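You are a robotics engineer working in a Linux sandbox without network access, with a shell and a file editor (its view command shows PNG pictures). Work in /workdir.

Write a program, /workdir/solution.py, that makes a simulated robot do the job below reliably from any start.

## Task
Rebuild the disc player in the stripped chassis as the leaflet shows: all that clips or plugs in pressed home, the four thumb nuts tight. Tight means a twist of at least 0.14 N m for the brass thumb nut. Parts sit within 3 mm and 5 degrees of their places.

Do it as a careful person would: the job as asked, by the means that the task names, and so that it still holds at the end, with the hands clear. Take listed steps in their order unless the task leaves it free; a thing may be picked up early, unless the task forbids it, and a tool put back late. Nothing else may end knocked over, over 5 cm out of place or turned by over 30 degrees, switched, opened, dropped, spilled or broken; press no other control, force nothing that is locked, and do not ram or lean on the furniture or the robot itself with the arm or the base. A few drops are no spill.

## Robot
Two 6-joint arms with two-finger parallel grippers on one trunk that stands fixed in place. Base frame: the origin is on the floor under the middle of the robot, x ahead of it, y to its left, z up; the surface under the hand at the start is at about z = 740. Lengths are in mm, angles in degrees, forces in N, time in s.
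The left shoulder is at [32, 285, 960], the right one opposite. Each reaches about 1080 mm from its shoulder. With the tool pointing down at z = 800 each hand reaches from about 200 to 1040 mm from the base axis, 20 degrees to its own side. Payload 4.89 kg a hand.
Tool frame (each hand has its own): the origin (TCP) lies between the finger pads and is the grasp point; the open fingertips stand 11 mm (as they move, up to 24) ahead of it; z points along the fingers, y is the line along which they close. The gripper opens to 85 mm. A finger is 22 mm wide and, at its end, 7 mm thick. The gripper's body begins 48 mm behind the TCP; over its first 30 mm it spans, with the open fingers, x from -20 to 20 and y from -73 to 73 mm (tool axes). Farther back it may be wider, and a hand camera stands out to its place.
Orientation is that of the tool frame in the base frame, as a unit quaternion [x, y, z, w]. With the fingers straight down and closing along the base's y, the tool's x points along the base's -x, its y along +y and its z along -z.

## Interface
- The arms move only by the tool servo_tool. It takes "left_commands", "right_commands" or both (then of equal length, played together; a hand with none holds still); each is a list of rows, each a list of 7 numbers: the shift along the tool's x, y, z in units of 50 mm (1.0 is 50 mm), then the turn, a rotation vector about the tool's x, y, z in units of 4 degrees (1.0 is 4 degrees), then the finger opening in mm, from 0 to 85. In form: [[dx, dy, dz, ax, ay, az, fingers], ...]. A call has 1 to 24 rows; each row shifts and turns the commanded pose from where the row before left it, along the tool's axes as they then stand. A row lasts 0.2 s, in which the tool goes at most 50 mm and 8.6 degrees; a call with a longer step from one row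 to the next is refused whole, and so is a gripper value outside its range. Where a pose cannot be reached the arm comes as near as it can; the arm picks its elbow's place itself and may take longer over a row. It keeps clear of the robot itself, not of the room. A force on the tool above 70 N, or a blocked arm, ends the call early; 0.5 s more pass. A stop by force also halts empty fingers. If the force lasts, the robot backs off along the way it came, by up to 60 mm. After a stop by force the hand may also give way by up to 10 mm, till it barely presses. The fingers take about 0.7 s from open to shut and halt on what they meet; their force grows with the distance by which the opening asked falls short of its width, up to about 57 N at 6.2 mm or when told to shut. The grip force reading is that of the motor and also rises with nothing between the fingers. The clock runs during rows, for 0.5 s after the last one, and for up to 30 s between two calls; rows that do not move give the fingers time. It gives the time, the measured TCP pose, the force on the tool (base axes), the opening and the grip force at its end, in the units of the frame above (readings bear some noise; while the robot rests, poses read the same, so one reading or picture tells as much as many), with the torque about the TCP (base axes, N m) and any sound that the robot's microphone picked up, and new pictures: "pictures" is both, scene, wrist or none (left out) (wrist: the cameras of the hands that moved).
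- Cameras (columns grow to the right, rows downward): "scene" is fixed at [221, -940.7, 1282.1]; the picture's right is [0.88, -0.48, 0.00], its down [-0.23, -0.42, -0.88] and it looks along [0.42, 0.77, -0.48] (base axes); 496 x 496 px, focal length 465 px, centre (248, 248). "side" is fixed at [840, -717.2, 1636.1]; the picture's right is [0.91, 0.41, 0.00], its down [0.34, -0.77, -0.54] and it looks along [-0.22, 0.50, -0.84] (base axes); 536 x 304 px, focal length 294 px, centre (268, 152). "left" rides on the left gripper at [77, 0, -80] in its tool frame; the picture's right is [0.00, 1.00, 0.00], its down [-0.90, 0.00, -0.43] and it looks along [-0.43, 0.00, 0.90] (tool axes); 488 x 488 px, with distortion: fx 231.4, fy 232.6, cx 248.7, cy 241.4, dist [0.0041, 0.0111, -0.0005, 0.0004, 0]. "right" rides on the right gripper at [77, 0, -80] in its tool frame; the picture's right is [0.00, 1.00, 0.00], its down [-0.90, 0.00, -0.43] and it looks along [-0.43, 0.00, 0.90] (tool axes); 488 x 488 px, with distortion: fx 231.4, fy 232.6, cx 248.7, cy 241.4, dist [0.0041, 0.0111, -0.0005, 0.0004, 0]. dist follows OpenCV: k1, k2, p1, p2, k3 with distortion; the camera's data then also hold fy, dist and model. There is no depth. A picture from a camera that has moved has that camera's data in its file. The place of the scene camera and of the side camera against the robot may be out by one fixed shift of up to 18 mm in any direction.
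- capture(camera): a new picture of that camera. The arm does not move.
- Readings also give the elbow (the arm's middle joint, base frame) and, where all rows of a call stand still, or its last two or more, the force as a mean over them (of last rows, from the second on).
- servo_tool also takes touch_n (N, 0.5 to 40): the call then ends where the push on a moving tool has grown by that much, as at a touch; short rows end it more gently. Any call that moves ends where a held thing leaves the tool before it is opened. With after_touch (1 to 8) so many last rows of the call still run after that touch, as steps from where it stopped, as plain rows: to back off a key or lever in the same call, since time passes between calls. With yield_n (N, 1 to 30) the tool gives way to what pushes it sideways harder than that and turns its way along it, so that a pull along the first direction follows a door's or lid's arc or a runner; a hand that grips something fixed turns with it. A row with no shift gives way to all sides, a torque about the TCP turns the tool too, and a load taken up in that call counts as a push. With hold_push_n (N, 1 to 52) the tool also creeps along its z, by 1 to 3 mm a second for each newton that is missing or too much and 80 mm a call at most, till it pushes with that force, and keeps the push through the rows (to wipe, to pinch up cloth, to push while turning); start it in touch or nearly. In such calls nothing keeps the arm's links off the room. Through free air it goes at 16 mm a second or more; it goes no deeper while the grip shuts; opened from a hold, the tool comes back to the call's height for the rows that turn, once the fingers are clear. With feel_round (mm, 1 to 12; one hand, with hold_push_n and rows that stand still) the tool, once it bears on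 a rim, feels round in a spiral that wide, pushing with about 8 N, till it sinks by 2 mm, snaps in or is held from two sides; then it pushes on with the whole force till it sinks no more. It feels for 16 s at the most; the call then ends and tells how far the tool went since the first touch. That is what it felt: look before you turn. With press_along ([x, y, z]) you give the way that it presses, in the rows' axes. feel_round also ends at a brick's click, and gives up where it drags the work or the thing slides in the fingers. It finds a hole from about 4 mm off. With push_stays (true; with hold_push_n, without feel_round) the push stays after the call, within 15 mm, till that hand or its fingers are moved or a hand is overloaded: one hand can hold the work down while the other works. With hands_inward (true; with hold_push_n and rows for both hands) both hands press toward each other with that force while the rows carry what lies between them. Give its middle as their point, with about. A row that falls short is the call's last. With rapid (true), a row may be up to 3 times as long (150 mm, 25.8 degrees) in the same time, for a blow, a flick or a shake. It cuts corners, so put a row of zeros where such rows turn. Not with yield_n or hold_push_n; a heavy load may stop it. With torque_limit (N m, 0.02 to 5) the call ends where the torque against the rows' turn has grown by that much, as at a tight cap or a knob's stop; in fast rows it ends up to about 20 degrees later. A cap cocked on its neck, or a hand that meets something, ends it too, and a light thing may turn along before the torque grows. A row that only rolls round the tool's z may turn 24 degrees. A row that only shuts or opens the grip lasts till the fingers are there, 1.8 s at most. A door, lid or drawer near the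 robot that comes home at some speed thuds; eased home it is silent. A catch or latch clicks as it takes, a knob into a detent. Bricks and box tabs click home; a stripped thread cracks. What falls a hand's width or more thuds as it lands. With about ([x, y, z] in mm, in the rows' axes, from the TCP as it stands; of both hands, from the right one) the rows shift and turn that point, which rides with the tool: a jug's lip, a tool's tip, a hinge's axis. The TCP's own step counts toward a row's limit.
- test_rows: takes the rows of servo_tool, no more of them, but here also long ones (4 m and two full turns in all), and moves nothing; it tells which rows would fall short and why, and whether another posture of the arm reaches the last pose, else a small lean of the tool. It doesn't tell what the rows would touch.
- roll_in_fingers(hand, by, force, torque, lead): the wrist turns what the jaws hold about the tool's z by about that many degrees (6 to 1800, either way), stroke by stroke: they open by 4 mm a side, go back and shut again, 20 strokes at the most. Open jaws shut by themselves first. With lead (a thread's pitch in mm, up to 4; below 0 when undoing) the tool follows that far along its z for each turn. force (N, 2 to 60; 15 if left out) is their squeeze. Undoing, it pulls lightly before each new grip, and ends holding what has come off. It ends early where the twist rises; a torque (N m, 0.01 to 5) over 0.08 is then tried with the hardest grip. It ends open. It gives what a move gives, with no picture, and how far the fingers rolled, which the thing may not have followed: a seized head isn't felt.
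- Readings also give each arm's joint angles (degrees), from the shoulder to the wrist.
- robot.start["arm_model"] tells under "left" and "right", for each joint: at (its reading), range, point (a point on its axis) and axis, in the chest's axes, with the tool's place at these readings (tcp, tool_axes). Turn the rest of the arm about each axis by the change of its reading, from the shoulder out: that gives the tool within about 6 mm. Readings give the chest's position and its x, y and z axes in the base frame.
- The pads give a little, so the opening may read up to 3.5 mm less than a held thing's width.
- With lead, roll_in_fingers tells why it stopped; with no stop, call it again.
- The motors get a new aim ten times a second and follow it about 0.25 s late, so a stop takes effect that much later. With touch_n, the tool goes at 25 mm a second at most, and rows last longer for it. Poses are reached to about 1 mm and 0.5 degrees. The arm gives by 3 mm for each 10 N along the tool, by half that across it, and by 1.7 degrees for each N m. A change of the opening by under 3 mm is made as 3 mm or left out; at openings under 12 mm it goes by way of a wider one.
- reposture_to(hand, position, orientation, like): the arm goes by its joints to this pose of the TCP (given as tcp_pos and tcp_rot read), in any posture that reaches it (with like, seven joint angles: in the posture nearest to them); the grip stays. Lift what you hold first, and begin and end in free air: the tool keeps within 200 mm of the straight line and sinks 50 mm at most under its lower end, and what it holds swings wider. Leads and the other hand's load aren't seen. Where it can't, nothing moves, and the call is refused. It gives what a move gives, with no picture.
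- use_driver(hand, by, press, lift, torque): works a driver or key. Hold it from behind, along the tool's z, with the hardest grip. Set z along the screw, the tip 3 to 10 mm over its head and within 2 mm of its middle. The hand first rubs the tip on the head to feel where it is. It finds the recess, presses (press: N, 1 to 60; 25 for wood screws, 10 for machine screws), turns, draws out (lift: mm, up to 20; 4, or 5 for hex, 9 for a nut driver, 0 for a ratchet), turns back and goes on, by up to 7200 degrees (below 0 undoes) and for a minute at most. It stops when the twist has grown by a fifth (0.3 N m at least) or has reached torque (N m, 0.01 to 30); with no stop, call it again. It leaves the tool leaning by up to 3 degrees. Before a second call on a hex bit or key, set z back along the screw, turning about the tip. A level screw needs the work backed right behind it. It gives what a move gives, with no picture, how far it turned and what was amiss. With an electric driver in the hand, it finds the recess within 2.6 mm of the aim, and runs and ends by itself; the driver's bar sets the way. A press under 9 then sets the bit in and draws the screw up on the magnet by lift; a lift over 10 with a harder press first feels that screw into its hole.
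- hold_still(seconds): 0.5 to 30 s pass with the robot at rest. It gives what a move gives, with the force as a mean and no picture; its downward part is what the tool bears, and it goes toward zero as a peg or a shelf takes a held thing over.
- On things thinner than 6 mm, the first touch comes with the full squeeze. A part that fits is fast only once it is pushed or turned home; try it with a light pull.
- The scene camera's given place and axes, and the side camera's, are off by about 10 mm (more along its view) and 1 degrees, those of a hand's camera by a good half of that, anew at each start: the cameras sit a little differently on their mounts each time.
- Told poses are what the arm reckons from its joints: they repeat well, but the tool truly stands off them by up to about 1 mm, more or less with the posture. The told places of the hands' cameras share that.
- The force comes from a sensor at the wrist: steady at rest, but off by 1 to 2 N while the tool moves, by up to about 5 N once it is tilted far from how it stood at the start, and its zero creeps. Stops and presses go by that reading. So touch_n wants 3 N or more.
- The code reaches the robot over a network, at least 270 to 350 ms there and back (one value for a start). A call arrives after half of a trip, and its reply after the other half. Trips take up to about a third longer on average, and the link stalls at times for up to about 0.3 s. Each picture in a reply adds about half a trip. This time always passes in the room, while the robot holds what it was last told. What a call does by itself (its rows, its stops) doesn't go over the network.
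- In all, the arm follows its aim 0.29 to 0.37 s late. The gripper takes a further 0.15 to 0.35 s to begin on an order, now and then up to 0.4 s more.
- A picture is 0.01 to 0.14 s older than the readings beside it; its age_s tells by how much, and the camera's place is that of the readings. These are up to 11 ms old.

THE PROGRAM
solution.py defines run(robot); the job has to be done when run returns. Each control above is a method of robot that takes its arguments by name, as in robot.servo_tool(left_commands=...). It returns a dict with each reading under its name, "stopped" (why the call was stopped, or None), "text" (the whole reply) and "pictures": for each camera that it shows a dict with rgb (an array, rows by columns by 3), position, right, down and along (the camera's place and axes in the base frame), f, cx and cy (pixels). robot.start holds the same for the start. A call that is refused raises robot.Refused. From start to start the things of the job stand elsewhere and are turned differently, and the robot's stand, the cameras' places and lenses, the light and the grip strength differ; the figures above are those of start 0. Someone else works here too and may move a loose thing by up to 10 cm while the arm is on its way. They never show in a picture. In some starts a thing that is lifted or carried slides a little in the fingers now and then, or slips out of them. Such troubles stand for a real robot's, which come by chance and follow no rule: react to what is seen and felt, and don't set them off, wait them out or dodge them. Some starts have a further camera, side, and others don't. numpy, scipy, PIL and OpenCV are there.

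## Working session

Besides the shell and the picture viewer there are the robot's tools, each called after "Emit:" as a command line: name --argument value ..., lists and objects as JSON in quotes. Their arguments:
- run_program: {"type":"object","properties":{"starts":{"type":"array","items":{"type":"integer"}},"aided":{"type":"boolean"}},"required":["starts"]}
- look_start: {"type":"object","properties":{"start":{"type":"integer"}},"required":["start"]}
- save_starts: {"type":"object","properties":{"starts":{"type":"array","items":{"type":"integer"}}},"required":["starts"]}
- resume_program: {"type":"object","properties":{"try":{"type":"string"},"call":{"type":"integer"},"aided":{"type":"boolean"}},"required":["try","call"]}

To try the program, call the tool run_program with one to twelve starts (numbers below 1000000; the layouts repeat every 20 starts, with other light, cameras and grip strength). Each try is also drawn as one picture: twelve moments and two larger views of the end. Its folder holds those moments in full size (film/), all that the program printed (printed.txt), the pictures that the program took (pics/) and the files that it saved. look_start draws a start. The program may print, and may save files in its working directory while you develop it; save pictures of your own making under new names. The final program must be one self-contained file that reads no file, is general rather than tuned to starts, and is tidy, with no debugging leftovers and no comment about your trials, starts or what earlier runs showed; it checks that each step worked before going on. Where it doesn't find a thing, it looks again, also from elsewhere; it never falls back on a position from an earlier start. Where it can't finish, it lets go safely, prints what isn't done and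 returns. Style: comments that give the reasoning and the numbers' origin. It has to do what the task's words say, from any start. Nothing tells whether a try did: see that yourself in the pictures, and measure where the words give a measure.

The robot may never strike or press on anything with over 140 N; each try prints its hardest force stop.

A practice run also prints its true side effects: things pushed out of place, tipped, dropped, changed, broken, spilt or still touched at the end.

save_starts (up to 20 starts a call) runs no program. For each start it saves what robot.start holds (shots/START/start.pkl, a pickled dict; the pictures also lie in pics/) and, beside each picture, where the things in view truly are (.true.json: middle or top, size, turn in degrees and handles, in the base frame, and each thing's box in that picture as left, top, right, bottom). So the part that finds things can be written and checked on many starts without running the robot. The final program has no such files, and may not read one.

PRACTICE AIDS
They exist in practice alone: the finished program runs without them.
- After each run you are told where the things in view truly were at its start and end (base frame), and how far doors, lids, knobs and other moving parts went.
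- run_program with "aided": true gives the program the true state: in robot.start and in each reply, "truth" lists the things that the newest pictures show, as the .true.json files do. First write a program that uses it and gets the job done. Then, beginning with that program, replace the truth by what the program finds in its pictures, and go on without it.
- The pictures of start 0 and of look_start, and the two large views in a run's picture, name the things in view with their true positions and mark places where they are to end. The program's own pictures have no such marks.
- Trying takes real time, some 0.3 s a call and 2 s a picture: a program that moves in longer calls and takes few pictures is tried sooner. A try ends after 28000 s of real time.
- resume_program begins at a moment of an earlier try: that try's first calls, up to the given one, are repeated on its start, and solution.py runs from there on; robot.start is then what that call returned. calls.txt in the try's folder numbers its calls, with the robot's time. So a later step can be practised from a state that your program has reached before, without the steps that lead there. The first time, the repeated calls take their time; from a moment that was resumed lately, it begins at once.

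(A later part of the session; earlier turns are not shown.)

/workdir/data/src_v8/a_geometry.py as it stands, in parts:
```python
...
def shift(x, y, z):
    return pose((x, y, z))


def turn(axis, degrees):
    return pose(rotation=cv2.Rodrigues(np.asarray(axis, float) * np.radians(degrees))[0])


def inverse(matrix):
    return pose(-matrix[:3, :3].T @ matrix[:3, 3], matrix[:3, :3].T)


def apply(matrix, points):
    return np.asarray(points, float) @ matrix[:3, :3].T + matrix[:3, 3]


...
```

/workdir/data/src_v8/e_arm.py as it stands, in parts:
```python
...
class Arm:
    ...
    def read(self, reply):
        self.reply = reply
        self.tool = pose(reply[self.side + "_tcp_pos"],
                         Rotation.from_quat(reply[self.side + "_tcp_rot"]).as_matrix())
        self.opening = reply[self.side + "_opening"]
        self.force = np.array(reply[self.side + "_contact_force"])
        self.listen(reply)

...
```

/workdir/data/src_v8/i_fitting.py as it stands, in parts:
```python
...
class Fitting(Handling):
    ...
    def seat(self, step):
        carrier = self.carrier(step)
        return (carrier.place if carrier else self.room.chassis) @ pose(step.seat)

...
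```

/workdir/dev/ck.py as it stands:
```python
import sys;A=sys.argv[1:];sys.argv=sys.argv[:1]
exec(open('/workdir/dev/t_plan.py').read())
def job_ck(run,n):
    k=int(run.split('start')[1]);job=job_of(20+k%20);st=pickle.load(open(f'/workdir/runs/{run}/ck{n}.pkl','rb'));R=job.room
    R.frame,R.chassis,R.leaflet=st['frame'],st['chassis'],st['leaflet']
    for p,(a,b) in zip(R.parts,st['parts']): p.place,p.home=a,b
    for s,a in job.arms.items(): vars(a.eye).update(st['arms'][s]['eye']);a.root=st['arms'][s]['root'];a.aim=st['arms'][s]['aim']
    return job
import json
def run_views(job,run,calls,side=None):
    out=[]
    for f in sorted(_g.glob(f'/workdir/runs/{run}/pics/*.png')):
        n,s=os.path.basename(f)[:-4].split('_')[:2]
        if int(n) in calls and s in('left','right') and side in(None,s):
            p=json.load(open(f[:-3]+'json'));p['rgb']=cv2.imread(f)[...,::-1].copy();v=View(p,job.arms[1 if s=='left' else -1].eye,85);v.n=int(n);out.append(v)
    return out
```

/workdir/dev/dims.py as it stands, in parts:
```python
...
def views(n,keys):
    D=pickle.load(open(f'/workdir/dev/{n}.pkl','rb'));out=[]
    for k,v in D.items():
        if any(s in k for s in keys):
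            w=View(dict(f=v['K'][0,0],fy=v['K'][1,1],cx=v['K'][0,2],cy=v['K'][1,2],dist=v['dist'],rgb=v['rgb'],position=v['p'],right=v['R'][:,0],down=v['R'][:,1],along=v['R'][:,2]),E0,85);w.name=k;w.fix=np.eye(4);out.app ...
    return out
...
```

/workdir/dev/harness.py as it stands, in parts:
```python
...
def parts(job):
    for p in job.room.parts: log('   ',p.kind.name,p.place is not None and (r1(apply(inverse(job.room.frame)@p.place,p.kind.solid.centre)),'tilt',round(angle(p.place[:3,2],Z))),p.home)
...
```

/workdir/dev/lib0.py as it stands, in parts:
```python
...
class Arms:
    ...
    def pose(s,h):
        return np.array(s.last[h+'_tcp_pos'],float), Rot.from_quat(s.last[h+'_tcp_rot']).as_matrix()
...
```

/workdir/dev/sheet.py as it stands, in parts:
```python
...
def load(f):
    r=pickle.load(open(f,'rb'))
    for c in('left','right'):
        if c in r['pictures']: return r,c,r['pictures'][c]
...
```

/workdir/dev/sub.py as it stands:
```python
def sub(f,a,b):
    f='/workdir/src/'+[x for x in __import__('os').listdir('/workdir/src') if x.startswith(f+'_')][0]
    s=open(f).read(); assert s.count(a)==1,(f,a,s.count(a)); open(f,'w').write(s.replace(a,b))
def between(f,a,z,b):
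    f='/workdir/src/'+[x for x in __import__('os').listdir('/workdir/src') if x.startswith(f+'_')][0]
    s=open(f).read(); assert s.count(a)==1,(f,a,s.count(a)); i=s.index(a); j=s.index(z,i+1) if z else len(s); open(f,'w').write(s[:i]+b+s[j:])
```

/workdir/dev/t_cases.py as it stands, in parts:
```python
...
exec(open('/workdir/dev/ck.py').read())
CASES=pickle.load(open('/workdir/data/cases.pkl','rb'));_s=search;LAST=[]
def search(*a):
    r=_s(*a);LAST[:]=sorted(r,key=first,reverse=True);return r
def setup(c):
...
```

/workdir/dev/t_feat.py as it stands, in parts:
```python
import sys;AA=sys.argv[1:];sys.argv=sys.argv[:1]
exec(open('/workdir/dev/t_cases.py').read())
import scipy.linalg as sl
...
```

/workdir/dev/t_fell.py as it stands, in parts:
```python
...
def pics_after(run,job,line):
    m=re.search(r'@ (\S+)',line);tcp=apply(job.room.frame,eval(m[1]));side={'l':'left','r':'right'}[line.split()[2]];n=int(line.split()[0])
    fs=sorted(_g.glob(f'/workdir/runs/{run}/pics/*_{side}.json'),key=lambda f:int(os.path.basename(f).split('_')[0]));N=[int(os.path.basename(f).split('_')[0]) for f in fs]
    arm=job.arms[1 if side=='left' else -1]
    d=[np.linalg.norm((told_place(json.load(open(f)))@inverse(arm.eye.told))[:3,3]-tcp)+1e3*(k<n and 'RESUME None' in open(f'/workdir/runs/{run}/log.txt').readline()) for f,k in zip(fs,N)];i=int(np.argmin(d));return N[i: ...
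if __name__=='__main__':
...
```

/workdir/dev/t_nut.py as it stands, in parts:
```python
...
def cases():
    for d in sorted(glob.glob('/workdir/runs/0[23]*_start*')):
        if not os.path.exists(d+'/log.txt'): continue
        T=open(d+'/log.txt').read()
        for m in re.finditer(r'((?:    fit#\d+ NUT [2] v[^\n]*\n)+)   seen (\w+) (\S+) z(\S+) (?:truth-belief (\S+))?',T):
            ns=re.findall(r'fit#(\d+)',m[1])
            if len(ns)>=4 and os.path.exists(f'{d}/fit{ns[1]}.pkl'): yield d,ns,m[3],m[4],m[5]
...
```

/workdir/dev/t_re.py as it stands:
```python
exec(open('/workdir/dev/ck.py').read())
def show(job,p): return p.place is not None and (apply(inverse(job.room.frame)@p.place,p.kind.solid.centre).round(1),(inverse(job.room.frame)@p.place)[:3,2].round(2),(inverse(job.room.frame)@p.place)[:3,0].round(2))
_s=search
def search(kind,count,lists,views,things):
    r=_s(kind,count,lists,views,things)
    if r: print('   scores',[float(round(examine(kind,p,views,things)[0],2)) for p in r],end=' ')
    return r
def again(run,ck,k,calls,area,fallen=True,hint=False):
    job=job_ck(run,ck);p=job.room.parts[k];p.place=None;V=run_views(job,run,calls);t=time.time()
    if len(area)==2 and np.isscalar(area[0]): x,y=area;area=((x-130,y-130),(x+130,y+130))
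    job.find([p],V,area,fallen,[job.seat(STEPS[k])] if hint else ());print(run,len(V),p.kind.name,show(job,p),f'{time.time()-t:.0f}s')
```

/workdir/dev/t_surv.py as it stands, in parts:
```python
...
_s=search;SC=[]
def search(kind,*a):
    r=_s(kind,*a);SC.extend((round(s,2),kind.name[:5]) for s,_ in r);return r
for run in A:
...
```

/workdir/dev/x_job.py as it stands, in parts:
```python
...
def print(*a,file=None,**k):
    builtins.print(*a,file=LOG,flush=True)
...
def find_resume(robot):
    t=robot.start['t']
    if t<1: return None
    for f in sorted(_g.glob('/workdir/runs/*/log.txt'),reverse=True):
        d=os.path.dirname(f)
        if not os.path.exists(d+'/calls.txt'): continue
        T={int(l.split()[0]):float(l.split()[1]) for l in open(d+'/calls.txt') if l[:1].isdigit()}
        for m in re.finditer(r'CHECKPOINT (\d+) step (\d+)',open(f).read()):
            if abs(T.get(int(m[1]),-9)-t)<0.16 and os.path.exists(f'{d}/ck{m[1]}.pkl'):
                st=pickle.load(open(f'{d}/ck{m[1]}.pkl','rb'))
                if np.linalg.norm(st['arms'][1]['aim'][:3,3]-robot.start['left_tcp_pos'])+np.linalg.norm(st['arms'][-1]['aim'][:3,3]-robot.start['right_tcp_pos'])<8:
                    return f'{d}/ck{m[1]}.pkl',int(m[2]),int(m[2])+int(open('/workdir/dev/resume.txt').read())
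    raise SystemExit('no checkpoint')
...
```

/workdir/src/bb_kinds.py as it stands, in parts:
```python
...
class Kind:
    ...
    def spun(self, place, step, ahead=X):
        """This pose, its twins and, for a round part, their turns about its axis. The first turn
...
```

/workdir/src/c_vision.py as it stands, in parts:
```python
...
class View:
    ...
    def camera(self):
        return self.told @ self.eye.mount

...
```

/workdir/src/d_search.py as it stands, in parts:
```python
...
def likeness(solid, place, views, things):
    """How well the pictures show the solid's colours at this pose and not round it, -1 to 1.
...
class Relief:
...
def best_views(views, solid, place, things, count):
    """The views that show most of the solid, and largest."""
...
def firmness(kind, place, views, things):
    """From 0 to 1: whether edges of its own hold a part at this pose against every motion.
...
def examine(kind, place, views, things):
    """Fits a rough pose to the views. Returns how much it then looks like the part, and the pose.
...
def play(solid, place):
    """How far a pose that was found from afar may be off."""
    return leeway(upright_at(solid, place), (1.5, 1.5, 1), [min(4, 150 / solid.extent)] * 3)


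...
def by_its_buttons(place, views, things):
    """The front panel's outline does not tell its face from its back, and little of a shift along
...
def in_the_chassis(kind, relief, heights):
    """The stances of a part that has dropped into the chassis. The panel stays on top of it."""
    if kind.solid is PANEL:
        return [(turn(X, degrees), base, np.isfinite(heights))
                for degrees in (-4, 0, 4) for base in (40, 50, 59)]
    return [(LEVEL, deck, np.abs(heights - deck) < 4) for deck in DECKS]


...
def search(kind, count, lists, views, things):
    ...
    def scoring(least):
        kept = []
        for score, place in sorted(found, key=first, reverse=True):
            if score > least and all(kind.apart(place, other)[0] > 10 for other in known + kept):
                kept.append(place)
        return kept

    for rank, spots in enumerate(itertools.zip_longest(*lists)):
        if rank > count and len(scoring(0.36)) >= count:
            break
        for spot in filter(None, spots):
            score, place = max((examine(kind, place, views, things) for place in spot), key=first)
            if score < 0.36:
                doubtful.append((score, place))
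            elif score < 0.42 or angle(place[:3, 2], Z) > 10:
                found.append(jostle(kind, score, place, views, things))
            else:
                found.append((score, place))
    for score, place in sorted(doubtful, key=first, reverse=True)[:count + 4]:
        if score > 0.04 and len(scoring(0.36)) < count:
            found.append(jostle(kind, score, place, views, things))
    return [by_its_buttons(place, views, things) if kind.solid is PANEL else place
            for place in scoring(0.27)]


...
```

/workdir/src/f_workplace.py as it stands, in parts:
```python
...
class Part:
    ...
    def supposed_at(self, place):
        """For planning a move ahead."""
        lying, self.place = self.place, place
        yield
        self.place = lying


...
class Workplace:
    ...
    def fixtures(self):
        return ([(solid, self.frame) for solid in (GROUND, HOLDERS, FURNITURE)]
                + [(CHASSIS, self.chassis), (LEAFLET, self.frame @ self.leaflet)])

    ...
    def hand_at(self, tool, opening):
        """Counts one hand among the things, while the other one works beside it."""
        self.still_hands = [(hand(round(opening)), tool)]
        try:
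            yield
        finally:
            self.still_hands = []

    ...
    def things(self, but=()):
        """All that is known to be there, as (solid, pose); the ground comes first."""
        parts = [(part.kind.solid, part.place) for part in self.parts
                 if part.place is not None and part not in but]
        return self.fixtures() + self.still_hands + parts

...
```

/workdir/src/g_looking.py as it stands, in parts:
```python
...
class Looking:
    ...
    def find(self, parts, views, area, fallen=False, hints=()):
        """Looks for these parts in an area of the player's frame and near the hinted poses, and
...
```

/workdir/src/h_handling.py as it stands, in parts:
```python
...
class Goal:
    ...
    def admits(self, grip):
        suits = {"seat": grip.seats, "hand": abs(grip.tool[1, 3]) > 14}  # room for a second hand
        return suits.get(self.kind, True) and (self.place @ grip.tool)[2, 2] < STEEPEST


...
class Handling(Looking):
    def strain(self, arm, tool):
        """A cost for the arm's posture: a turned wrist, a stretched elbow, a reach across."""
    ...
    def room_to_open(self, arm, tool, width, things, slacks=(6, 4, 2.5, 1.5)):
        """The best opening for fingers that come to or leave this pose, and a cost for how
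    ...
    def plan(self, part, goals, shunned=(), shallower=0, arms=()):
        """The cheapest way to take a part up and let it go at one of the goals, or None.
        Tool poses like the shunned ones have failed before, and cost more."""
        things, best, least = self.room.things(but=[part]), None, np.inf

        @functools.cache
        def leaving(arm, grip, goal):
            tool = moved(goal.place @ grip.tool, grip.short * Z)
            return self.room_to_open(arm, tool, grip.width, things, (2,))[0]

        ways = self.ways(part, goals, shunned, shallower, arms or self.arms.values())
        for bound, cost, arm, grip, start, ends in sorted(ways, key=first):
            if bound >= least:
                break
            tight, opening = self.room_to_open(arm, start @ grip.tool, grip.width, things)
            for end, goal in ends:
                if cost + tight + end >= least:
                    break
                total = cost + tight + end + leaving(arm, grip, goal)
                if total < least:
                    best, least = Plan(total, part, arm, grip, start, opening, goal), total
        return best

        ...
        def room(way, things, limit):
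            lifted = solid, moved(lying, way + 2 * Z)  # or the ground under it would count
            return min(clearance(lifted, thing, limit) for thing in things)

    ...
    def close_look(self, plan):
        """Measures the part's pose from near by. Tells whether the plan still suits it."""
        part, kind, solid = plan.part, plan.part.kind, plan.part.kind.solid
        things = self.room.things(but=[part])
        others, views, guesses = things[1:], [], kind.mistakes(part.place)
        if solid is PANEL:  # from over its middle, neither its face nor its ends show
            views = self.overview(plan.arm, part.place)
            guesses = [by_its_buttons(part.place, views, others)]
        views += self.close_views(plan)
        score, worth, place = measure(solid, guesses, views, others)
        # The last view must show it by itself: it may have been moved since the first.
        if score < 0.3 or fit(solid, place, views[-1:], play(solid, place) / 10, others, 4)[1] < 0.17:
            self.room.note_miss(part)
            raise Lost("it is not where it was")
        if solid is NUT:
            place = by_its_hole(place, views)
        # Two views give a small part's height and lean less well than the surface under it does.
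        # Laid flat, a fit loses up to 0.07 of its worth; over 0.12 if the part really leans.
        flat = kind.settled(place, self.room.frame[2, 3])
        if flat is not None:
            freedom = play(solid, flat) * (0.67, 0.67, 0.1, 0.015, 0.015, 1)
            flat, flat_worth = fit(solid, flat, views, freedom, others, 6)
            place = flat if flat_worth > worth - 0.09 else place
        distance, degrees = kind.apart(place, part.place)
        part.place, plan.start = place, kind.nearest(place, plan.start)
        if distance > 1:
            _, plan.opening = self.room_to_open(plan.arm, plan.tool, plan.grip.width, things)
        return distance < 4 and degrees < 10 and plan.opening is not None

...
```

```bash
cd /workdir && cat > dev/t_ho.py <<'E'
exec(open('/workdir/dev/t_re.py').read())
job=job_ck('038_start115',363);R=job.room
for k in (16,17):
  part=R.parts[k];K=part.kind;seats=[Goal(g,0,'seat') for g in K.spun(job.seat(STEPS[k]),30)]
  for side,giver in job.arms.items():
    between = R.frame @ shift(-60, 0, 150) @ turn(X, side * 45)
    for yaw in (-90,90):
      place=between @ turn(Z, yaw) @ pose(-K.solid.centre);goal=Goal(place,0,'hand')
      for gi,g in enumerate(K.grips):
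        if g.seats or not goal.admits(g): continue
        tool=place@g.tool;s=job.strain(giver,tool)
        if s==np.inf: continue
        with part.supposed_at(place), R.hand_at(tool,g.width):
            on=job.plan(part,seats,arms=[job.arms[-side]])
            gp=on and gap(on.tool,on.opening,R.still_hands,50)
        print(K.name,giver.side,yaw,gi,g.tool[:3,3].round(),g.tool[:3,2].round(1),'cam',tool[:3,0].round(1),round(s,1),on and (round(on.cost,1),on.grip.tool[:3,3].round(),on.tool[:3,0].round(1),on.opening,round(gp,1)))
  part.place=job.seat(STEPS[k]);part.home=True
E
python3 dev/t_ho.py
```

```text
display left -90 11 [-26. -20.  22.] [1. 0. 0.] cam [-1. -0.  0.] 0.8 (np.float64(4.9), array([-4., 24., 47.]), array([-1., -0.,  0.]), 21.4, np.float64(14.0))
display left -90 13 [-26.  20.  22.] [1. 0. 0.] cam [-1. -0.  0.] 0.8 (np.float64(4.9), array([ -4., -24.,  47.]), array([-1., -0.,  0.]), 21.4, np.float64(14.0))
display left 90 17 [17. 38. 18.] [-1. -0. -0.] cam [-1. -0.  0.] 0.8 (np.float64(3.4), array([-4.,  0., 47.]), array([ 1.,  0., -0.]), 21.4, np.float64(8.0))
display left 90 19 [17. 18. 18.] [-1. -0. -0.] cam [-1. -0.  0.] 0.8 (np.float64(5.4), array([ -4., -24.,  47.]), array([-1., -0.,  0.]), 21.4, np.float64(12.0))
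display left 90 21 [ 17. -18.  18.] [-1. -0. -0.] cam [-1. -0.  0.] 0.8 (np.float64(5.5), array([-4., 24., 47.]), array([-1., -0.,  0.]), 21.4, np.float64(12.0))
display left 90 23 [ 17. -38.  18.] [-1. -0. -0.] cam [-1. -0.  0.] 0.8 (np.float64(2.4), array([-4.,  0., 47.]), array([-1., -0.,  0.]), 21.4, np.float64(8.0))
display left 90 24 [ 17. -50.  18.] [-0.9  0.5  0. ] cam [ 0.9 -0.4 -0.4] 2.7 (np.float64(2.4), array([-4.,  0., 47.]), array([-1., -0.,  0.]), 21.4, np.float64(17.9))
display left 90 25 [ 17. -50.  18.] [-0.9  0.5  0. ] cam [-0.9  0.4  0.4] 1.1 (np.float64(2.4), array([-4.,  0., 47.]), array([-1., -0.,  0.]), 21.4, np.float64(17.9))
display left 90 26 [17. 50. 18.] [-0.9 -0.5  0. ] cam [0.9 0.4 0.4] 2.2 (np.float64(2.6), array([-4.,  0., 47.]), array([-1., -0.,  0.]), 21.4, np.float64(17.9))
display left 90 27 [17. 50. 18.] [-0.9 -0.5  0. ] cam [-0.9 -0.4 -0.4] 1.2 (np.float64(2.6), array([-4.,  0., 47.]), array([-1., -0.,  0.]), 21.4, np.float64(17.9))
display right -90 16 [17. 38. 18.] [-1. -0. -0.] cam [-1. -0.  0.] 0.8 None
display right -90 17 [17. 38. 18.] [-1. -0. -0.] cam [ 1.  0. -0.] 2.3 None
display right -90 18 [17. 18. 18.] [-1. -0. -0.] cam [-1. -0.  0.] 0.8 None
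display right -90 19 [17. 18. 18.] [-1. -0. -0.] cam [ 1.  0. -0.] 2.3 None
display right -90 20 [ 17. -18.  18.] [-1. -0. -0.] cam [-1. -0.  0.] 0.8 None
display right -90 21 [ 17. -18.  18.] [-1. -0. -0.] cam [ 1.  0. -0.] 2.3 None
display right -90 22 [ 17. -38.  18.] [-1. -0. -0.] cam [-1. -0.  0.] 0.8 None
display right -90 23 [ 17. -38.  18.] [-1. -0. -0.] cam [ 1.  0. -0.] 2.3 None
display right -90 24 [ 17. -50.  18.] [-0.9  0.5  0. ] cam [-0.9  0.4 -0.4] 1.2 None
display right -90 25 [ 17. -50.  18.] [-0.9  0.5  0. ] cam [ 0.9 -0.4  0.4] 2.1 None
display right -90 26 [17. 50. 18.] [-0.9 -0.5  0. ] cam [-0.9 -0.4  0.4] 1.1 None
display right -90 27 [17. 50. 18.] [-0.9 -0.5  0. ] cam [ 0.9  0.4 -0.4] 2.8 (np.float64(3.5), array([-4.,  0., 47.]), array([-1., -0.,  0.]), 21.4, np.float64(17.9))
display right 90 10 [-26. -20.  22.] [1. 0. 0.] cam [-1. -0.  0.] 0.8 None
display right 90 11 [-26. -20.  22.] [1. 0. 0.] cam [ 1.  0. -0.] 2.3 None
display right 90 12 [-26.  20.  22.] [1. 0. 0.] cam [-1. -0.  0.] 0.8 None
display right 90 13 [-26.  20.  22.] [1. 0. 0.] cam [ 1.  0. -0.] 2.3 None
front panel left -90 10 [-18. -90.  23.] [1. 0. 0.] cam [ 1.  0. -0.] 2.4 None
front panel left -90 11 [-18. -90.  23.] [1. 0. 0.] cam [-1. -0.  0.] 0.8 None
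front panel left -90 13 [-18. -45.  23.] [1. 0. 0.] cam [-1. -0.  0.] 0.8 None
front panel left -90 15 [-18.  45.  23.] [1. 0. 0.] cam [-1. -0.  0.] 0.8 None
front panel left -90 17 [-18.  90.  23.] [1. 0. 0.] cam [-1. -0.  0.] 0.8 (np.float64(2.1), array([ 0.,  0., 54.]), array([-1., -0.,  0.]), 22, 50)
front panel left 90 3 [ 18. -90.  23.] [-1. -0. -0.] cam [-1. -0.  0.] 0.8 (np.float64(2.6), array([ 0.,  0., 54.]), array([-1., -0.,  0.]), 22, 50)
front panel left 90 5 [ 18. -45.  23.] [-1. -0. -0.] cam [-1. -0.  0.] 0.8 None
front panel left 90 7 [18. 45. 23.] [-1. -0. -0.] cam [-1. -0.  0.] 0.8 None
front panel left 90 8 [18. 90. 23.] [-1. -0. -0.] cam [ 1.  0. -0.] 2.4 None
front panel left 90 9 [18. 90. 23.] [-1. -0. -0.] cam [-1. -0.  0.] 0.8 None
front panel right -90 2 [ 18. -90.  23.] [-1. -0. -0.] cam [-1. -0.  0.] 0.8 None
front panel right -90 3 [ 18. -90.  23.] [-1. -0. -0.] cam [ 1.  0. -0.] 2.2 None
front panel right -90 4 [ 18. -45.  23.] [-1. -0. -0.] cam [-1. -0.  0.] 0.8 None
front panel right -90 5 [ 18. -45.  23.] [-1. -0. -0.] cam [ 1.  0. -0.] 2.3 None
front panel right -90 6 [18. 45. 23.] [-1. -0. -0.] cam [-1. -0.  0.] 0.8 None
front panel right -90 7 [18. 45. 23.] [-1. -0. -0.] cam [ 1.  0. -0.] 2.3 None
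front panel right -90 8 [18. 90. 23.] [-1. -0. -0.] cam [-1. -0.  0.] 0.8 (np.float64(2.5), array([ 0.,  0., 54.]), array([-1., -0.,  0.]), 22, 50)
front panel right -90 9 [18. 90. 23.] [-1. -0. -0.] cam [ 1.  0. -0.] 2.4 (np.float64(2.5), array([ 0.,  0., 54.]), array([-1., -0.,  0.]), 22, 50)
front panel right 90 10 [-18. -90.  23.] [1. 0. 0.] cam [-1. -0.  0.] 0.8 (np.float64(2.1), array([ 0.,  0., 54.]), array([-1., -0.,  0.]), 22, 50)
front panel right 90 11 [-18. -90.  23.] [1. 0. 0.] cam [ 1.  0. -0.] 2.4 (np.float64(1.9), array([ 0.,  0., 54.]), array([-1., -0.,  0.]), 22, 50)
front panel right 90 12 [-18. -45.  23.] [1. 0. 0.] cam [-1. -0.  0.] 0.8 None
front panel right 90 13 [-18. -45.  23.] [1. 0. 0.] cam [ 1.  0. -0.] 2.3 None
front panel right 90 14 [-18.  45.  23.] [1. 0. 0.] cam [-1. -0.  0.] 0.8 None
front panel right 90 15 [-18.  45.  23.] [1. 0. 0.] cam [ 1.  0. -0.] 2.3 None
front panel right 90 16 [-18.  90.  23.] [1. 0. 0.] cam [-1. -0.  0.] 0.8 None
front panel right 90 17 [-18.  90.  23.] [1. 0. 0.] cam [ 1.  0. -0.] 2.2 None
```

```bash
cd /workdir && python3 - <<'E'
exec(open('dev/sub.py').read())
sub('f',"return self.fixtures() + self.still_hands + parts","return self.fixtures() + parts + self.still_hands")
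sub('h',"""        things, best, least = self.room.things(but=[part]), None, np.inf
""","""        things, best, least = self.room.things(but=[part]), None, np.inf
        lasting = things[:len(things) - len(self.room.still_hands)]
""")
sub('h',"return self.room_to_open(arm, tool, grip.width, things, (2,))[0]","return self.room_to_open(arm, tool, grip.width, lasting, (2,))[0]")
sub('h',"""        if score < 0.3 or fit(solid, place, views[-1:], play(solid, place) / 10, others, 4)[1] < 0.17:
""","""        _, last_worth = fit(solid, place, views[-1:], play(solid, place) / 10, others, 4)
        if score < 0.3 or last_worth < 0.17:
""")
E
python3 dev/t_ho.py | sed 's/np.float64//g; s/array//g; s/  */ /g' | grep -c None;  python3 dev/t_ho.py | sed 's/np.float64//g; s/array//g; s/  */ /g' | grep "None\|panel"
```

```text
0
front panel left -90 10 [-18. -90. 23.] [1. 0. 0.] cam [ 1. 0. -0.] 2.4 ((1.8), ([ 0., 0., 54.]), ([-1., -0., 0.]), 22, 50)
front panel left -90 11 [-18. -90. 23.] [1. 0. 0.] cam [-1. -0. 0.] 0.8 ((1.8), ([ 0., 0., 54.]), ([-1., -0., 0.]), 22, 50)
front panel left -90 13 [-18. -45. 23.] [1. 0. 0.] cam [-1. -0. 0.] 0.8 ((1.8), ([ 0., 0., 54.]), ([-1., -0., 0.]), 22, (15.0))
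front panel left -90 15 [-18. 45. 23.] [1. 0. 0.] cam [-1. -0. 0.] 0.8 ((1.8), ([ 0., 0., 54.]), ([-1., -0., 0.]), 22, (15.0))
front panel left -90 17 [-18. 90. 23.] [1. 0. 0.] cam [-1. -0. 0.] 0.8 ((1.8), ([ 0., 0., 54.]), ([-1., -0., 0.]), 22, 50)
front panel left 90 3 [ 18. -90. 23.] [-1. -0. -0.] cam [-1. -0. 0.] 0.8 ((2.6), ([ 0., 0., 54.]), ([-1., -0., 0.]), 22, 50)
front panel left 90 5 [ 18. -45. 23.] [-1. -0. -0.] cam [-1. -0. 0.] 0.8 ((2.6), ([ 0., 0., 54.]), ([-1., -0., 0.]), 22, (15.0))
front panel left 90 7 [18. 45. 23.] [-1. -0. -0.] cam [-1. -0. 0.] 0.8 ((2.6), ([ 0., 0., 54.]), ([-1., -0., 0.]), 22, (15.0))
front panel left 90 8 [18. 90. 23.] [-1. -0. -0.] cam [ 1. 0. -0.] 2.4 ((2.6), ([ 0., 0., 54.]), ([-1., -0., 0.]), 22, 50)
front panel left 90 9 [18. 90. 23.] [-1. -0. -0.] cam [-1. -0. 0.] 0.8 ((2.6), ([ 0., 0., 54.]), ([-1., -0., 0.]), 22, 50)
front panel right -90 2 [ 18. -90. 23.] [-1. -0. -0.] cam [-1. -0. 0.] 0.8 ((2.5), ([ 0., 0., 54.]), ([-1., -0., 0.]), 22, 50)
front panel right -90 3 [ 18. -90. 23.] [-1. -0. -0.] cam [ 1. 0. -0.] 2.2 ((2.5), ([ 0., 0., 54.]), ([-1., -0., 0.]), 22, 50)
front panel right -90 4 [ 18. -45. 23.] [-1. -0. -0.] cam [-1. -0. 0.] 0.8 ((2.5), ([ 0., 0., 54.]), ([-1., -0., 0.]), 22, (15.0))
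front panel right -90 5 [ 18. -45. 23.] [-1. -0. -0.] cam [ 1. 0. -0.] 2.3 ((2.5), ([ 0., 0., 54.]), ([-1., -0., 0.]), 22, (15.0))
front panel right -90 6 [18. 45. 23.] [-1. -0. -0.] cam [-1. -0. 0.] 0.8 ((2.5), ([ 0., 0., 54.]), ([-1., -0., 0.]), 22, (15.0))
front panel right -90 7 [18. 45. 23.] [-1. -0. -0.] cam [ 1. 0. -0.] 2.3 ((2.5), ([ 0., 0., 54.]), ([-1., -0., 0.]), 22, (15.0))
front panel right -90 8 [18. 90. 23.] [-1. -0. -0.] cam [-1. -0. 0.] 0.8 ((2.5), ([ 0., 0., 54.]), ([-1., -0., 0.]), 22, 50)
front panel right -90 9 [18. 90. 23.] [-1. -0. -0.] cam [ 1. 0. -0.] 2.4 ((2.5), ([ 0., 0., 54.]), ([-1., -0., 0.]), 22, 50)
front panel right 90 10 [-18. -90. 23.] [1. 0. 0.] cam [-1. -0. 0.] 0.8 ((1.9), ([ 0., 0., 54.]), ([-1., -0., 0.]), 22, 50)
front panel right 90 11 [-18. -90. 23.] [1. 0. 0.] cam [ 1. 0. -0.] 2.4 ((1.9), ([ 0., 0., 54.]), ([-1., -0., 0.]), 22, 50)
front panel right 90 12 [-18. -45. 23.] [1. 0. 0.] cam [-1. -0. 0.] 0.8 ((1.9), ([ 0., 0., 54.]), ([-1., -0., 0.]), 22, (15.0))
front panel right 90 13 [-18. -45. 23.] [1. 0. 0.] cam [ 1. 0. -0.] 2.3 ((1.9), ([ 0., 0., 54.]), ([-1., -0., 0.]), 22, (15.0))
front panel right 90 14 [-18. 45. 23.] [1. 0. 0.] cam [-1. -0. 0.] 0.8 ((1.9), ([ 0., 0., 54.]), ([-1., -0., 0.]), 22, (15.0))
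front panel right 90 15 [-18. 45. 23.] [1. 0. 0.] cam [ 1. 0. -0.] 2.3 ((1.9), ([ 0., 0., 54.]), ([-1., -0., 0.]), 22, (15.0))
front panel right 90 16 [-18. 90. 23.] [1. 0. 0.] cam [-1. -0. 0.] 0.8 ((1.9), ([ 0., 0., 54.]), ([-1., -0., 0.]), 22, 50)
front panel right 90 17 [-18. 90. 23.] [1. 0. 0.] cam [ 1. 0. -0.] 2.2 ((1.9), ([ 0., 0., 54.]), ([-1., -0., 0.]), 22, 50)
```

```bash
cd /workdir && python3 - <<'E'
import re
s=open('dev/t_cases.py').read()
s=s.replace("""def search(*a):
    r=_s(*a);LAST[:]=sorted(r,key=first,reverse=True);return r""","""def search(kind,count,lists,views,things):
    r=_s(kind,count,lists,views,things);LAST[:]=[examine(kind,p,views,things) for p in r];return r""")
open('dev/t_cases.py','w').write(s)
s=open('dev/t_surv.py').read()
s=s.replace("""def search(kind,*a):
    r=_s(kind,*a);SC.extend((round(s,2),kind.name[:5]) for s,_ in r);return r""","""def search(kind,count,lists,views,things):
    r=_s(kind,count,lists,views,things);SC.extend((round(examine(kind,p,views,things)[0],2),kind.name[:5]) for p in r);return r""")
open('dev/t_surv.py','w').write(s)
import pickle
print(len(pickle.load(open('data/cases.pkl','rb'))))
E
grep -c "DROP display" runs/039*/log.txt | grep -v ":0"; grep -c "DROP front" runs/039*/log.txt | grep -v ":0"
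(timeout 570 python3 dev/t_surv.py 038_start114 038_start115 038_start116 038_start117 038_start118 038_start119 > /tmp/s1.txt 2>&1 &  timeout 570 python3 dev/t_surv.py 038_start120 038_start121 038_start122 038_start123 038_start124 038_start125 > /tmp/s2.txt 2>&1; wait); cat /tmp/s1.txt /tmp/s2.txt
```

```text
32
runs/039_start126/log.txt:1
runs/039_start127/log.txt:1
runs/039_start131/log.txt:1
runs/039_start132/log.txt:1
runs/039_start133/log.txt:1
runs/039_start135/log.txt:1
runs/039_start136/log.txt:1
runs/039_start137/log.txt:1
runs/039_start126/log.txt:1
runs/039_start128/log.txt:1
runs/039_start131/log.txt:1
runs/039_start132/log.txt:1
runs/039_start133/log.txt:1
runs/039_start134/log.txt:1
runs/039_start135/log.txt:1
038_start114 9 9 72s [(0.4, 'mains'), (0.48, 'switc')] []
038_start115 9 9 59s [(0.54, 'front'), (0.54, 'mains')] []
038_start116 9 9 70s [(0.41, 'tuner'), (0.42, 'mains')] ['MISS fuse']
038_start117 9 9 65s [(0.47, 'tuner'), (0.53, 'fuse')] []
038_start118 9 9 78s [(0.41, 'thumb'), (0.42, 'tuner')] []
038_start119 9 9 47s [(0.51, 'front'), (0.51, 'mains')] []
038_start120 9 9 59s [(0.44, 'mains'), (0.45, 'fuse')] []
038_start121 9 9 70s [(0.47, 'mains'), (0.5, 'switc')] ['MISS front panel']
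038_start122 9 9 55s [(0.49, 'tuner'), (0.51, 'mains')] []
038_start123 9 9 66s [(0.46, 'front'), (0.47, 'mains')] []
038_start124 9 9 71s [(0.43, 'tuner'), (0.51, 'front')] []
038_start125 9 9 52s [(0.39, 'front'), (0.5, 'mains')] []
```

```bash
cd /workdir && for r in 116 121; do grep -n "look_round\|look_along\|CHECKPOINT" runs/038_start$r/log.txt | head -4 | cut -c1-200; done; cat > /tmp/t1.py <<'E'
exec(open('/workdir/dev/ck.py').read())
run='038_start121'
n0=int(re.search(r'CHECKPOINT (\d+)',open(f'/workdir/runs/{run}/log.txt').read())[1]);job=job_ck(run,n0);R=job.room;old=[p.place for p in R.parts]
for p in R.parts: p.place=None
over=[];swept={};t=time.time()
for s,h in((1,'left'),(-1,'right')):
    V=run_views(job,run,range(1,48),h);over+=V[:5];swept[s]=[]
    print([v.n for v in V])
    for v in V[5:14]:
        swept[s].append(v);c=apply(inverse(R.frame),v.camera[:3,3])
        if c[0]<-170 and len(swept[s])>3: break
swept[0]=over+[v for s in(1,-1) for v in swept[s] if apply(inverse(R.frame),v.camera[:3,3])@(1,-s/2,0)>-130]
_e=examine
def examine(kind,place,views,things):
    r=_e(kind,place,views,things);bv=best_views(views,kind.solid,r[1],things,5);print(round(r[0],2),(inverse(R.frame)@r[1])[:3,3].round(),(inverse(R.frame)@r[1])[:3,0].round(1),'lik',round(likeness(kind.solid,r[1],bv,things),2),'firm',round(firmness(kind,r[1],bv,things),2));return r
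job.find([R.parts[17]],swept[0],AREAS[0])
E
python3 /tmp/t1.py | head -40
```

```text
29:CHECKPOINT 40 step 0 decoder board real 346 cpu 65
57:CHECKPOINT 61 step 1 mains board real 395 cpu 66
84:CHECKPOINT 81 step 2 switch real 443 cpu 68
116:CHECKPOINT 95 step 3 fuse real 475 cpu 69
29:CHECKPOINT 30 step 0 decoder board real 271 cpu 46
57:CHECKPOINT 50 step 1 mains board real 328 cpu 47
85:CHECKPOINT 72 step 2 switch real 377 cpu 49
117:CHECKPOINT 86 step 3 fuse real 411 cpu 50
[2, 3, 5, 6, 8, 9, 11, 12, 13, 15, 16, 17, 19, 20]
[23, 24, 26, 27, 29, 30, 32, 33, 34, 36, 37, 38, 40, 41, 42, 44]
0.14 [157.  -5.   1.] [ 1. -0.  0.] lik 0.46 firm 0.16
0.2 [158.   4.  -0.] [-1. -0. -0.] lik 0.43 firm 0.22
0.02 [154. 102.  -2.] [ 1.  -0.3  0. ] lik -0.06 firm 0.28
0.03 [150.  68.   3.] [-1.   0.2  0. ] lik -0.06 firm 0.17
-0.04 [117.  72.  -2.] [ 0.9  0.3 -0.1] lik -0.06 firm 0.06
-0.05 [110.  74.  -2.] [-0.9 -0.3 -0. ] lik -0.06 firm 0.12
0.02 [ 183. -114.   -3.] [0.9 0.4 0. ] lik -0.06 firm 0.16
0.02 [180. -83.  -1.] [-0.9 -0.4 -0. ] lik -0.06 firm 0.0
-0.04 [102. -92.  -4.] [ 0.9 -0.4 -0. ] lik -0.06 firm 0.12
-0.05 [ 117. -109.    1.] [-0.9  0.4  0. ] lik -0.06 firm 0.11
0.18 [158.   4.  -0.] [-1.  0. -0.] lik 0.43 firm 0.21
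0.18 [157.   6.   1.] [-1.  0. -0.] lik 0.43 firm 0.14
0.06 [148.   2.  -3.] [-1.  0.  0.] lik -0.06 firm 0.22
0.18 [157.  10.   1.] [-1.  0. -0.] lik 0.44 firm 0.17
0.2 [158.   4.  -0.] [-1. -0. -0.] lik 0.43 firm 0.22
0.2 [158.   4.  -0.] [-1. -0. -0.] lik 0.43 firm 0.22
0.18 [158.   4.  -0.] [-1.  0. -0.] lik 0.43 firm 0.21
0.18 [157.   8.   1.] [-1.  0. -0.] lik 0.44 firm 0.08
0.18 [157.  11.   1.] [-1.  0. -0.] lik 0.45 firm 0.23
0.19 [157.   4.   1.] [-1. -0. -0.] lik 0.41 firm 0.36
0.19 [158.   4.   0.] [-1.  0. -0.] lik 0.43 firm 0.25
0.22 [157.  12.   1.] [-1. -0. -0.] lik 0.45 firm 0.35
```

```bash
cd /workdir && python3 - <<'E'
exec(open('dev/sub.py').read())
sub('d',"""            if score < 0.36:
                doubtful""","""            if kind.solid is PANEL:
                score, place = examine(kind, by_its_buttons(place, views, things), views, things)
            if score < 0.36:
                doubtful""")
sub('d',"""    return [by_its_buttons(place, views, things) if kind.solid is PANEL else place
            for place in scoring(0.27)]
""","""    return scoring(0.27)
""")
E
(time python3 /tmp/t1.py) 2>&1 | head -12
(timeout 500 python3 dev/t_fell.py front 039_start126 039_start128 039_start131 039_start132 > /tmp/s1.txt 2>&1 &  timeout 500 python3 dev/t_fell.py front 039_start133 039_start134 039_start135 > /tmp/s2.txt 2>&1; wait); cat /tmp/s1.txt /tmp/s2.txt | sed 's/np.float64//g; s/array//g; s/  */ /g'; for r in 126 128 131 132 133 134 135; do grep -A12 "DROP front" runs/039_start$r/log.txt | grep "DROP\|TRUTH" | head -2 | tr '\n' ' '; echo; done
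```

```text
[2, 3, 5, 6, 8, 9, 11, 12, 13, 15, 16, 17, 19, 20]
[23, 24, 26, 27, 29, 30, 32, 33, 34, 36, 37, 38, 40, 41, 42, 44]
0.14 [157.  -5.   1.] [ 1. -0.  0.] lik 0.46 firm 0.16
0.2 [158.   4.  -0.] [-1. -0. -0.] lik 0.43 firm 0.22
0.62 [158.  40.  -0.] [1. 0. 0.] lik 0.54 firm 1
0.02 [154. 102.  -2.] [ 1.  -0.3  0. ] lik -0.06 firm 0.28
0.03 [150.  68.   3.] [-1.   0.2  0. ] lik -0.06 firm 0.17
-0.04 [117.  72.  -2.] [ 0.9  0.3 -0.1] lik -0.06 firm 0.06
-0.05 [110.  74.  -2.] [-0.9 -0.3 -0. ] lik -0.06 firm 0.12
0.03 [149.  69.   5.] [-1.   0.2  0. ] lik -0.06 firm 0.17

real	0m8.791s
039_start126 [875, 876, 877, 878] False 50s None 0s
039_start128 [653, 654, 655, 656] False 47s None 0s
039_start131 [724, 725, 726, 727] False 35s None 0s
 scores [0.51] 039_start132 [614, 615, 616, 617] (([176. , 39.8, 14.1]), ([ 0.98, -0. , -0.18]), ([-0.18, 0. , -0.98])) 33s ('left', '7', 'hand', (3.5)) 0s
039_start133 [571, 572, 573, 574] False 38s None 0s
 scores [0.59] 039_start134 [713, 714, 715, 716] (([157. , 40.2, 22.9]), ([-0.03, -0. , 1. ]), ([1. , 0. , 0.03])) 29s ('left', '0', 'seat', (1.4)) 0s
039_start135 [888, 889, 890, 891] False 34s None 0s
DROP front panel [120.6,25.7,136.8] 
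DROP front panel [-17.4,21.8,140.2] 
DROP front panel [26.0,4.2,140.4] 
DROP front panel [127.0,41.4,134.8] 
DROP front panel [14.1,-1.3,142.9] 
DROP front panel [138.1,34.1,134.7] 
DROP front panel [42.2,33.9,141.1] 
```

```bash
cd /workdir && python3 - <<'E'
import cv2,glob,numpy as np
rows=[]
for r,n in ((126,875),(128,653),(131,724),(133,571),(135,888)):
    rows.append(np.hstack([cv2.resize(cv2.imread(glob.glob(f'runs/039_start{r}/pics/{k}_*.png')[0]),(300,300),interpolation=cv2.INTER_AREA) for k in range(n,n+4)]))
cv2.imwrite('view/a.png',np.vstack(rows))
E
python3 dev/end.py 'panel' 2>&1 | tail -3; cat dev/end.py; ls runs/039_start128 | grep -v "^fit\|^ck"
```

```text
# python dev/end.py PATTERN: last truth-belief at each seat, flagged when over 2.5 mm
import glob,re,sys
for f in sorted(glob.glob(f'/workdir/runs/{sys.argv[1]}/log.txt')):
    L=open(f).read().split('\n');print(f.split('/')[3],*[l for l in L if l.startswith('TRUE')])
calls.txt
film
film.png
log.txt
pics
printed.txt
solution.py
```

View /workdir/view/a.png

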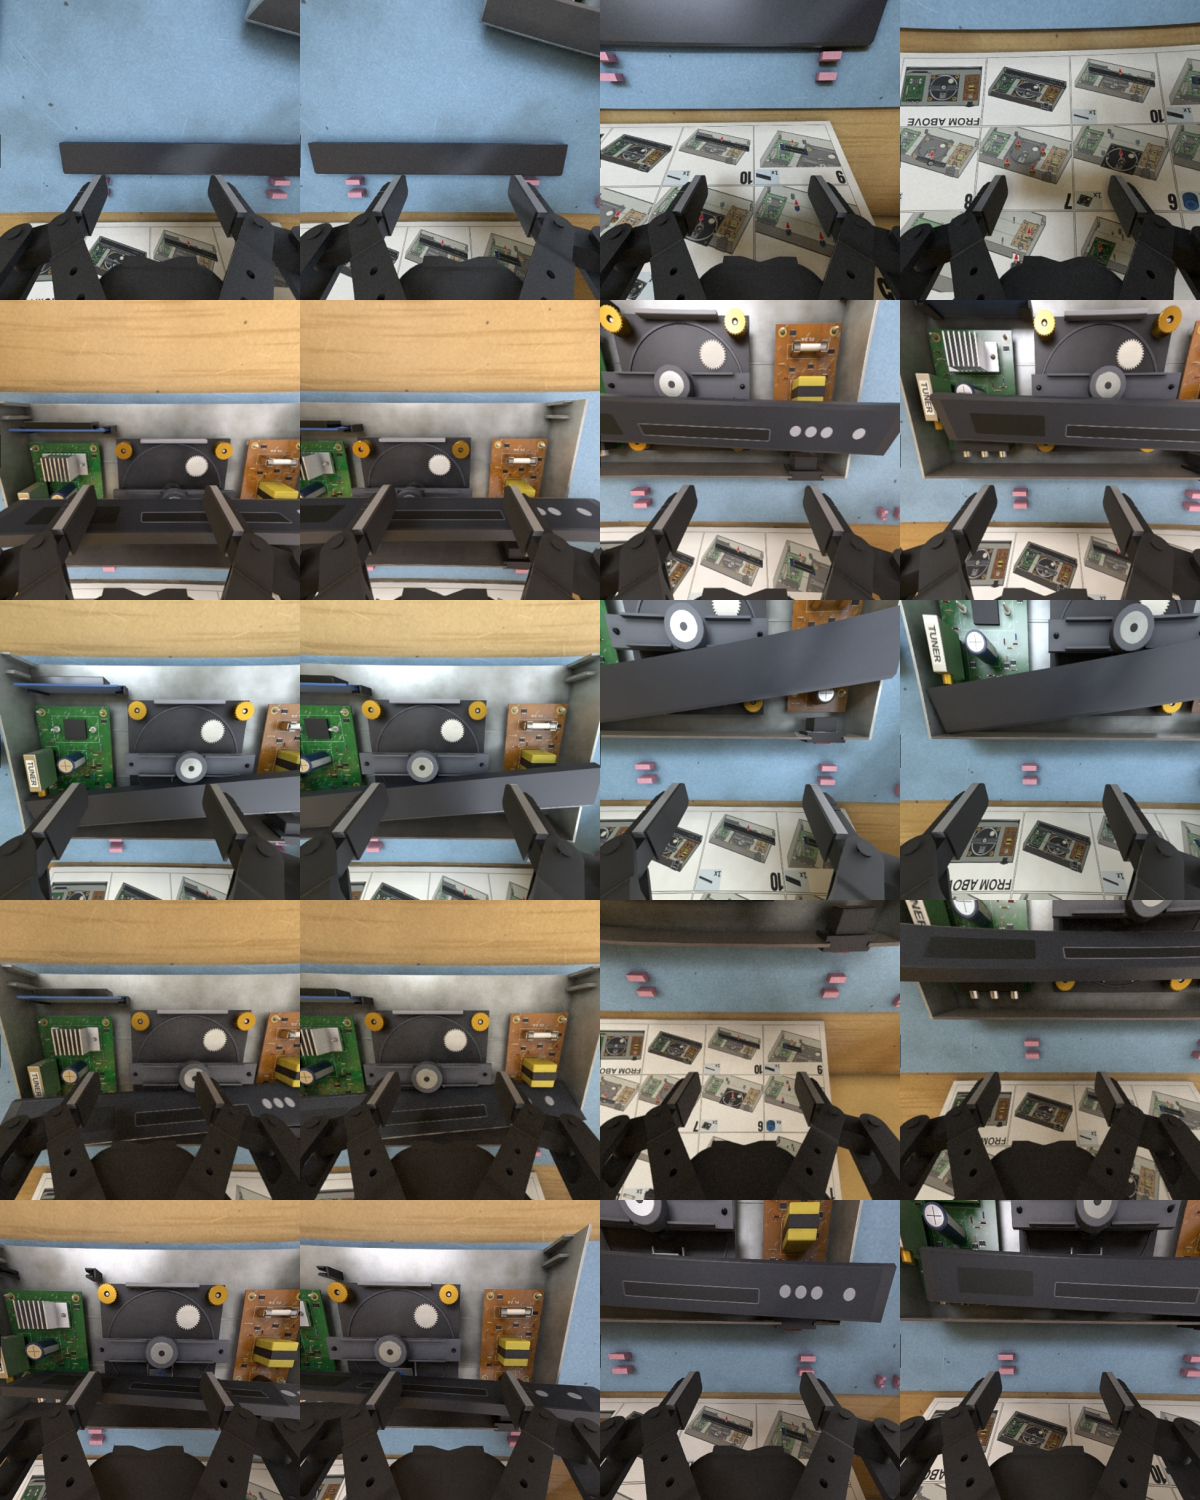

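```bash
cd /workdir && echo "1 3" > dev/times.txt && echo 2 > dev/resume.txt && sed -i "/wrap_after(Job,'withdraw'/d" dev/x_job.py && python3 dev/lint.py; cat dev/ln.sh
```

```text
unused in_the_chassis {'relief'}
unused askew {'relief'}
#!/bin/bash
# dev/ln.sh RUN FROM TO : log lines without fits
sed -n "$2,$3p" /workdir/runs/$1/log.txt | sed 's/ M \[[^]]*\]//; s/hardest press of base, trunk or arm so far: [0-9]* N//; s/the commanded pose.*//' | grep -v "fit#" | cut -c1-${W:-160}
```

Emit:
resume_program --try "038_start115" --call 363 --aided true

```text
start 115: the program ran to its end; ended at 1838 s after 101 calls; force stops 0; side effects: none; picture: runs/041_start115/film.png
truly, at the start (base frame, mm): stripped player chassis middle [577.0, 25.0, 777.0], turned -90.0 degrees; mains switch block middle [716.0, 417.0, 762.0], turned -90.0 degrees; blue rubber damper middle [557.0, 456.0, 754.0], turned 74.0 degrees; blue rubber damper middle [374.0, 314.0, 746.0], turned 81.0 degrees; blue rubber damper middle [626.0, 406.0, 754.0], turned 36.0 degrees; blue rubber damper middle [769.0, 427.0, 754.0], turned 140.0 degrees; black disc drive middle [547.0, 310.0, 764.0], turned -90.0 degrees; blue display board middle [726.0, -347.0, 766.0], turned -90.0 degrees; black front panel middle [734.0, 65.0, 771.0], turned -90.0 degrees; brown mains board middle [684.0, 315.0, 762.0], turned 0.0 degrees; green decoder board middle [550.0, -237.0, 762.0], turned -90.0 degrees; white ceramic fuse middle [621.0, 449.0, 751.0], turned 63.0 degrees; finned cooler middle [679.0, -365.0, 758.0], turned -54.0 degrees; tuner module middle [679.0, -268.0, 755.0], turned 82.0 degrees; brass thumb nut middle [491.0, -333.0, 754.0], turned 5.0 degrees; brass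 thumb nut middle [484.0, -367.0, 754.0], turned 80.0 degrees
truly, at the end (base frame, mm): stripped player chassis middle [576.0, 25.0, 777.0], turned -90.0 degrees; mains switch block middle [668.0, 163.0, 791.0], turned -90.0 degrees; blue rubber damper middle [640.0, -24.0, 769.0], turned 68.0 degrees; blue rubber damper middle [528.0, 89.0, 769.0], turned 50.0 degrees; black disc drive middle [584.0, 33.0, 791.0], turned -90.0 degrees; blue display board middle [501.0, -92.0, 781.0], turned -90.0 degrees; black front panel middle [484.0, 25.0, 786.0], turned -90.0 degrees; brown mains board middle [584.0, 163.0, 785.0], turned -90.0 degrees; green decoder board middle [591.0, -103.0, 785.0], turned -90.0 degrees; finned cooler middle [550.0, -101.0, 786.0], turned 90.0 degrees; tuner module middle [598.0, -134.0, 790.0], turned -90.0 degrees; brass thumb nut middle [528.0, -23.0, 788.0], turned -123.0 degrees; brass thumb nut middle [528.0, 89.0, 788.0], turned 154.0 degrees; brass thumb nut middle [640.0, -23.0, 788.0], turned 150.0 degrees; brass thumb nut middle [640.0, 89.0, 788.0], turned -151.0 degrees; grey clamp bridge middle [584.0, 33.0, 806.0], turned -90.0 degrees
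left 0 []
```

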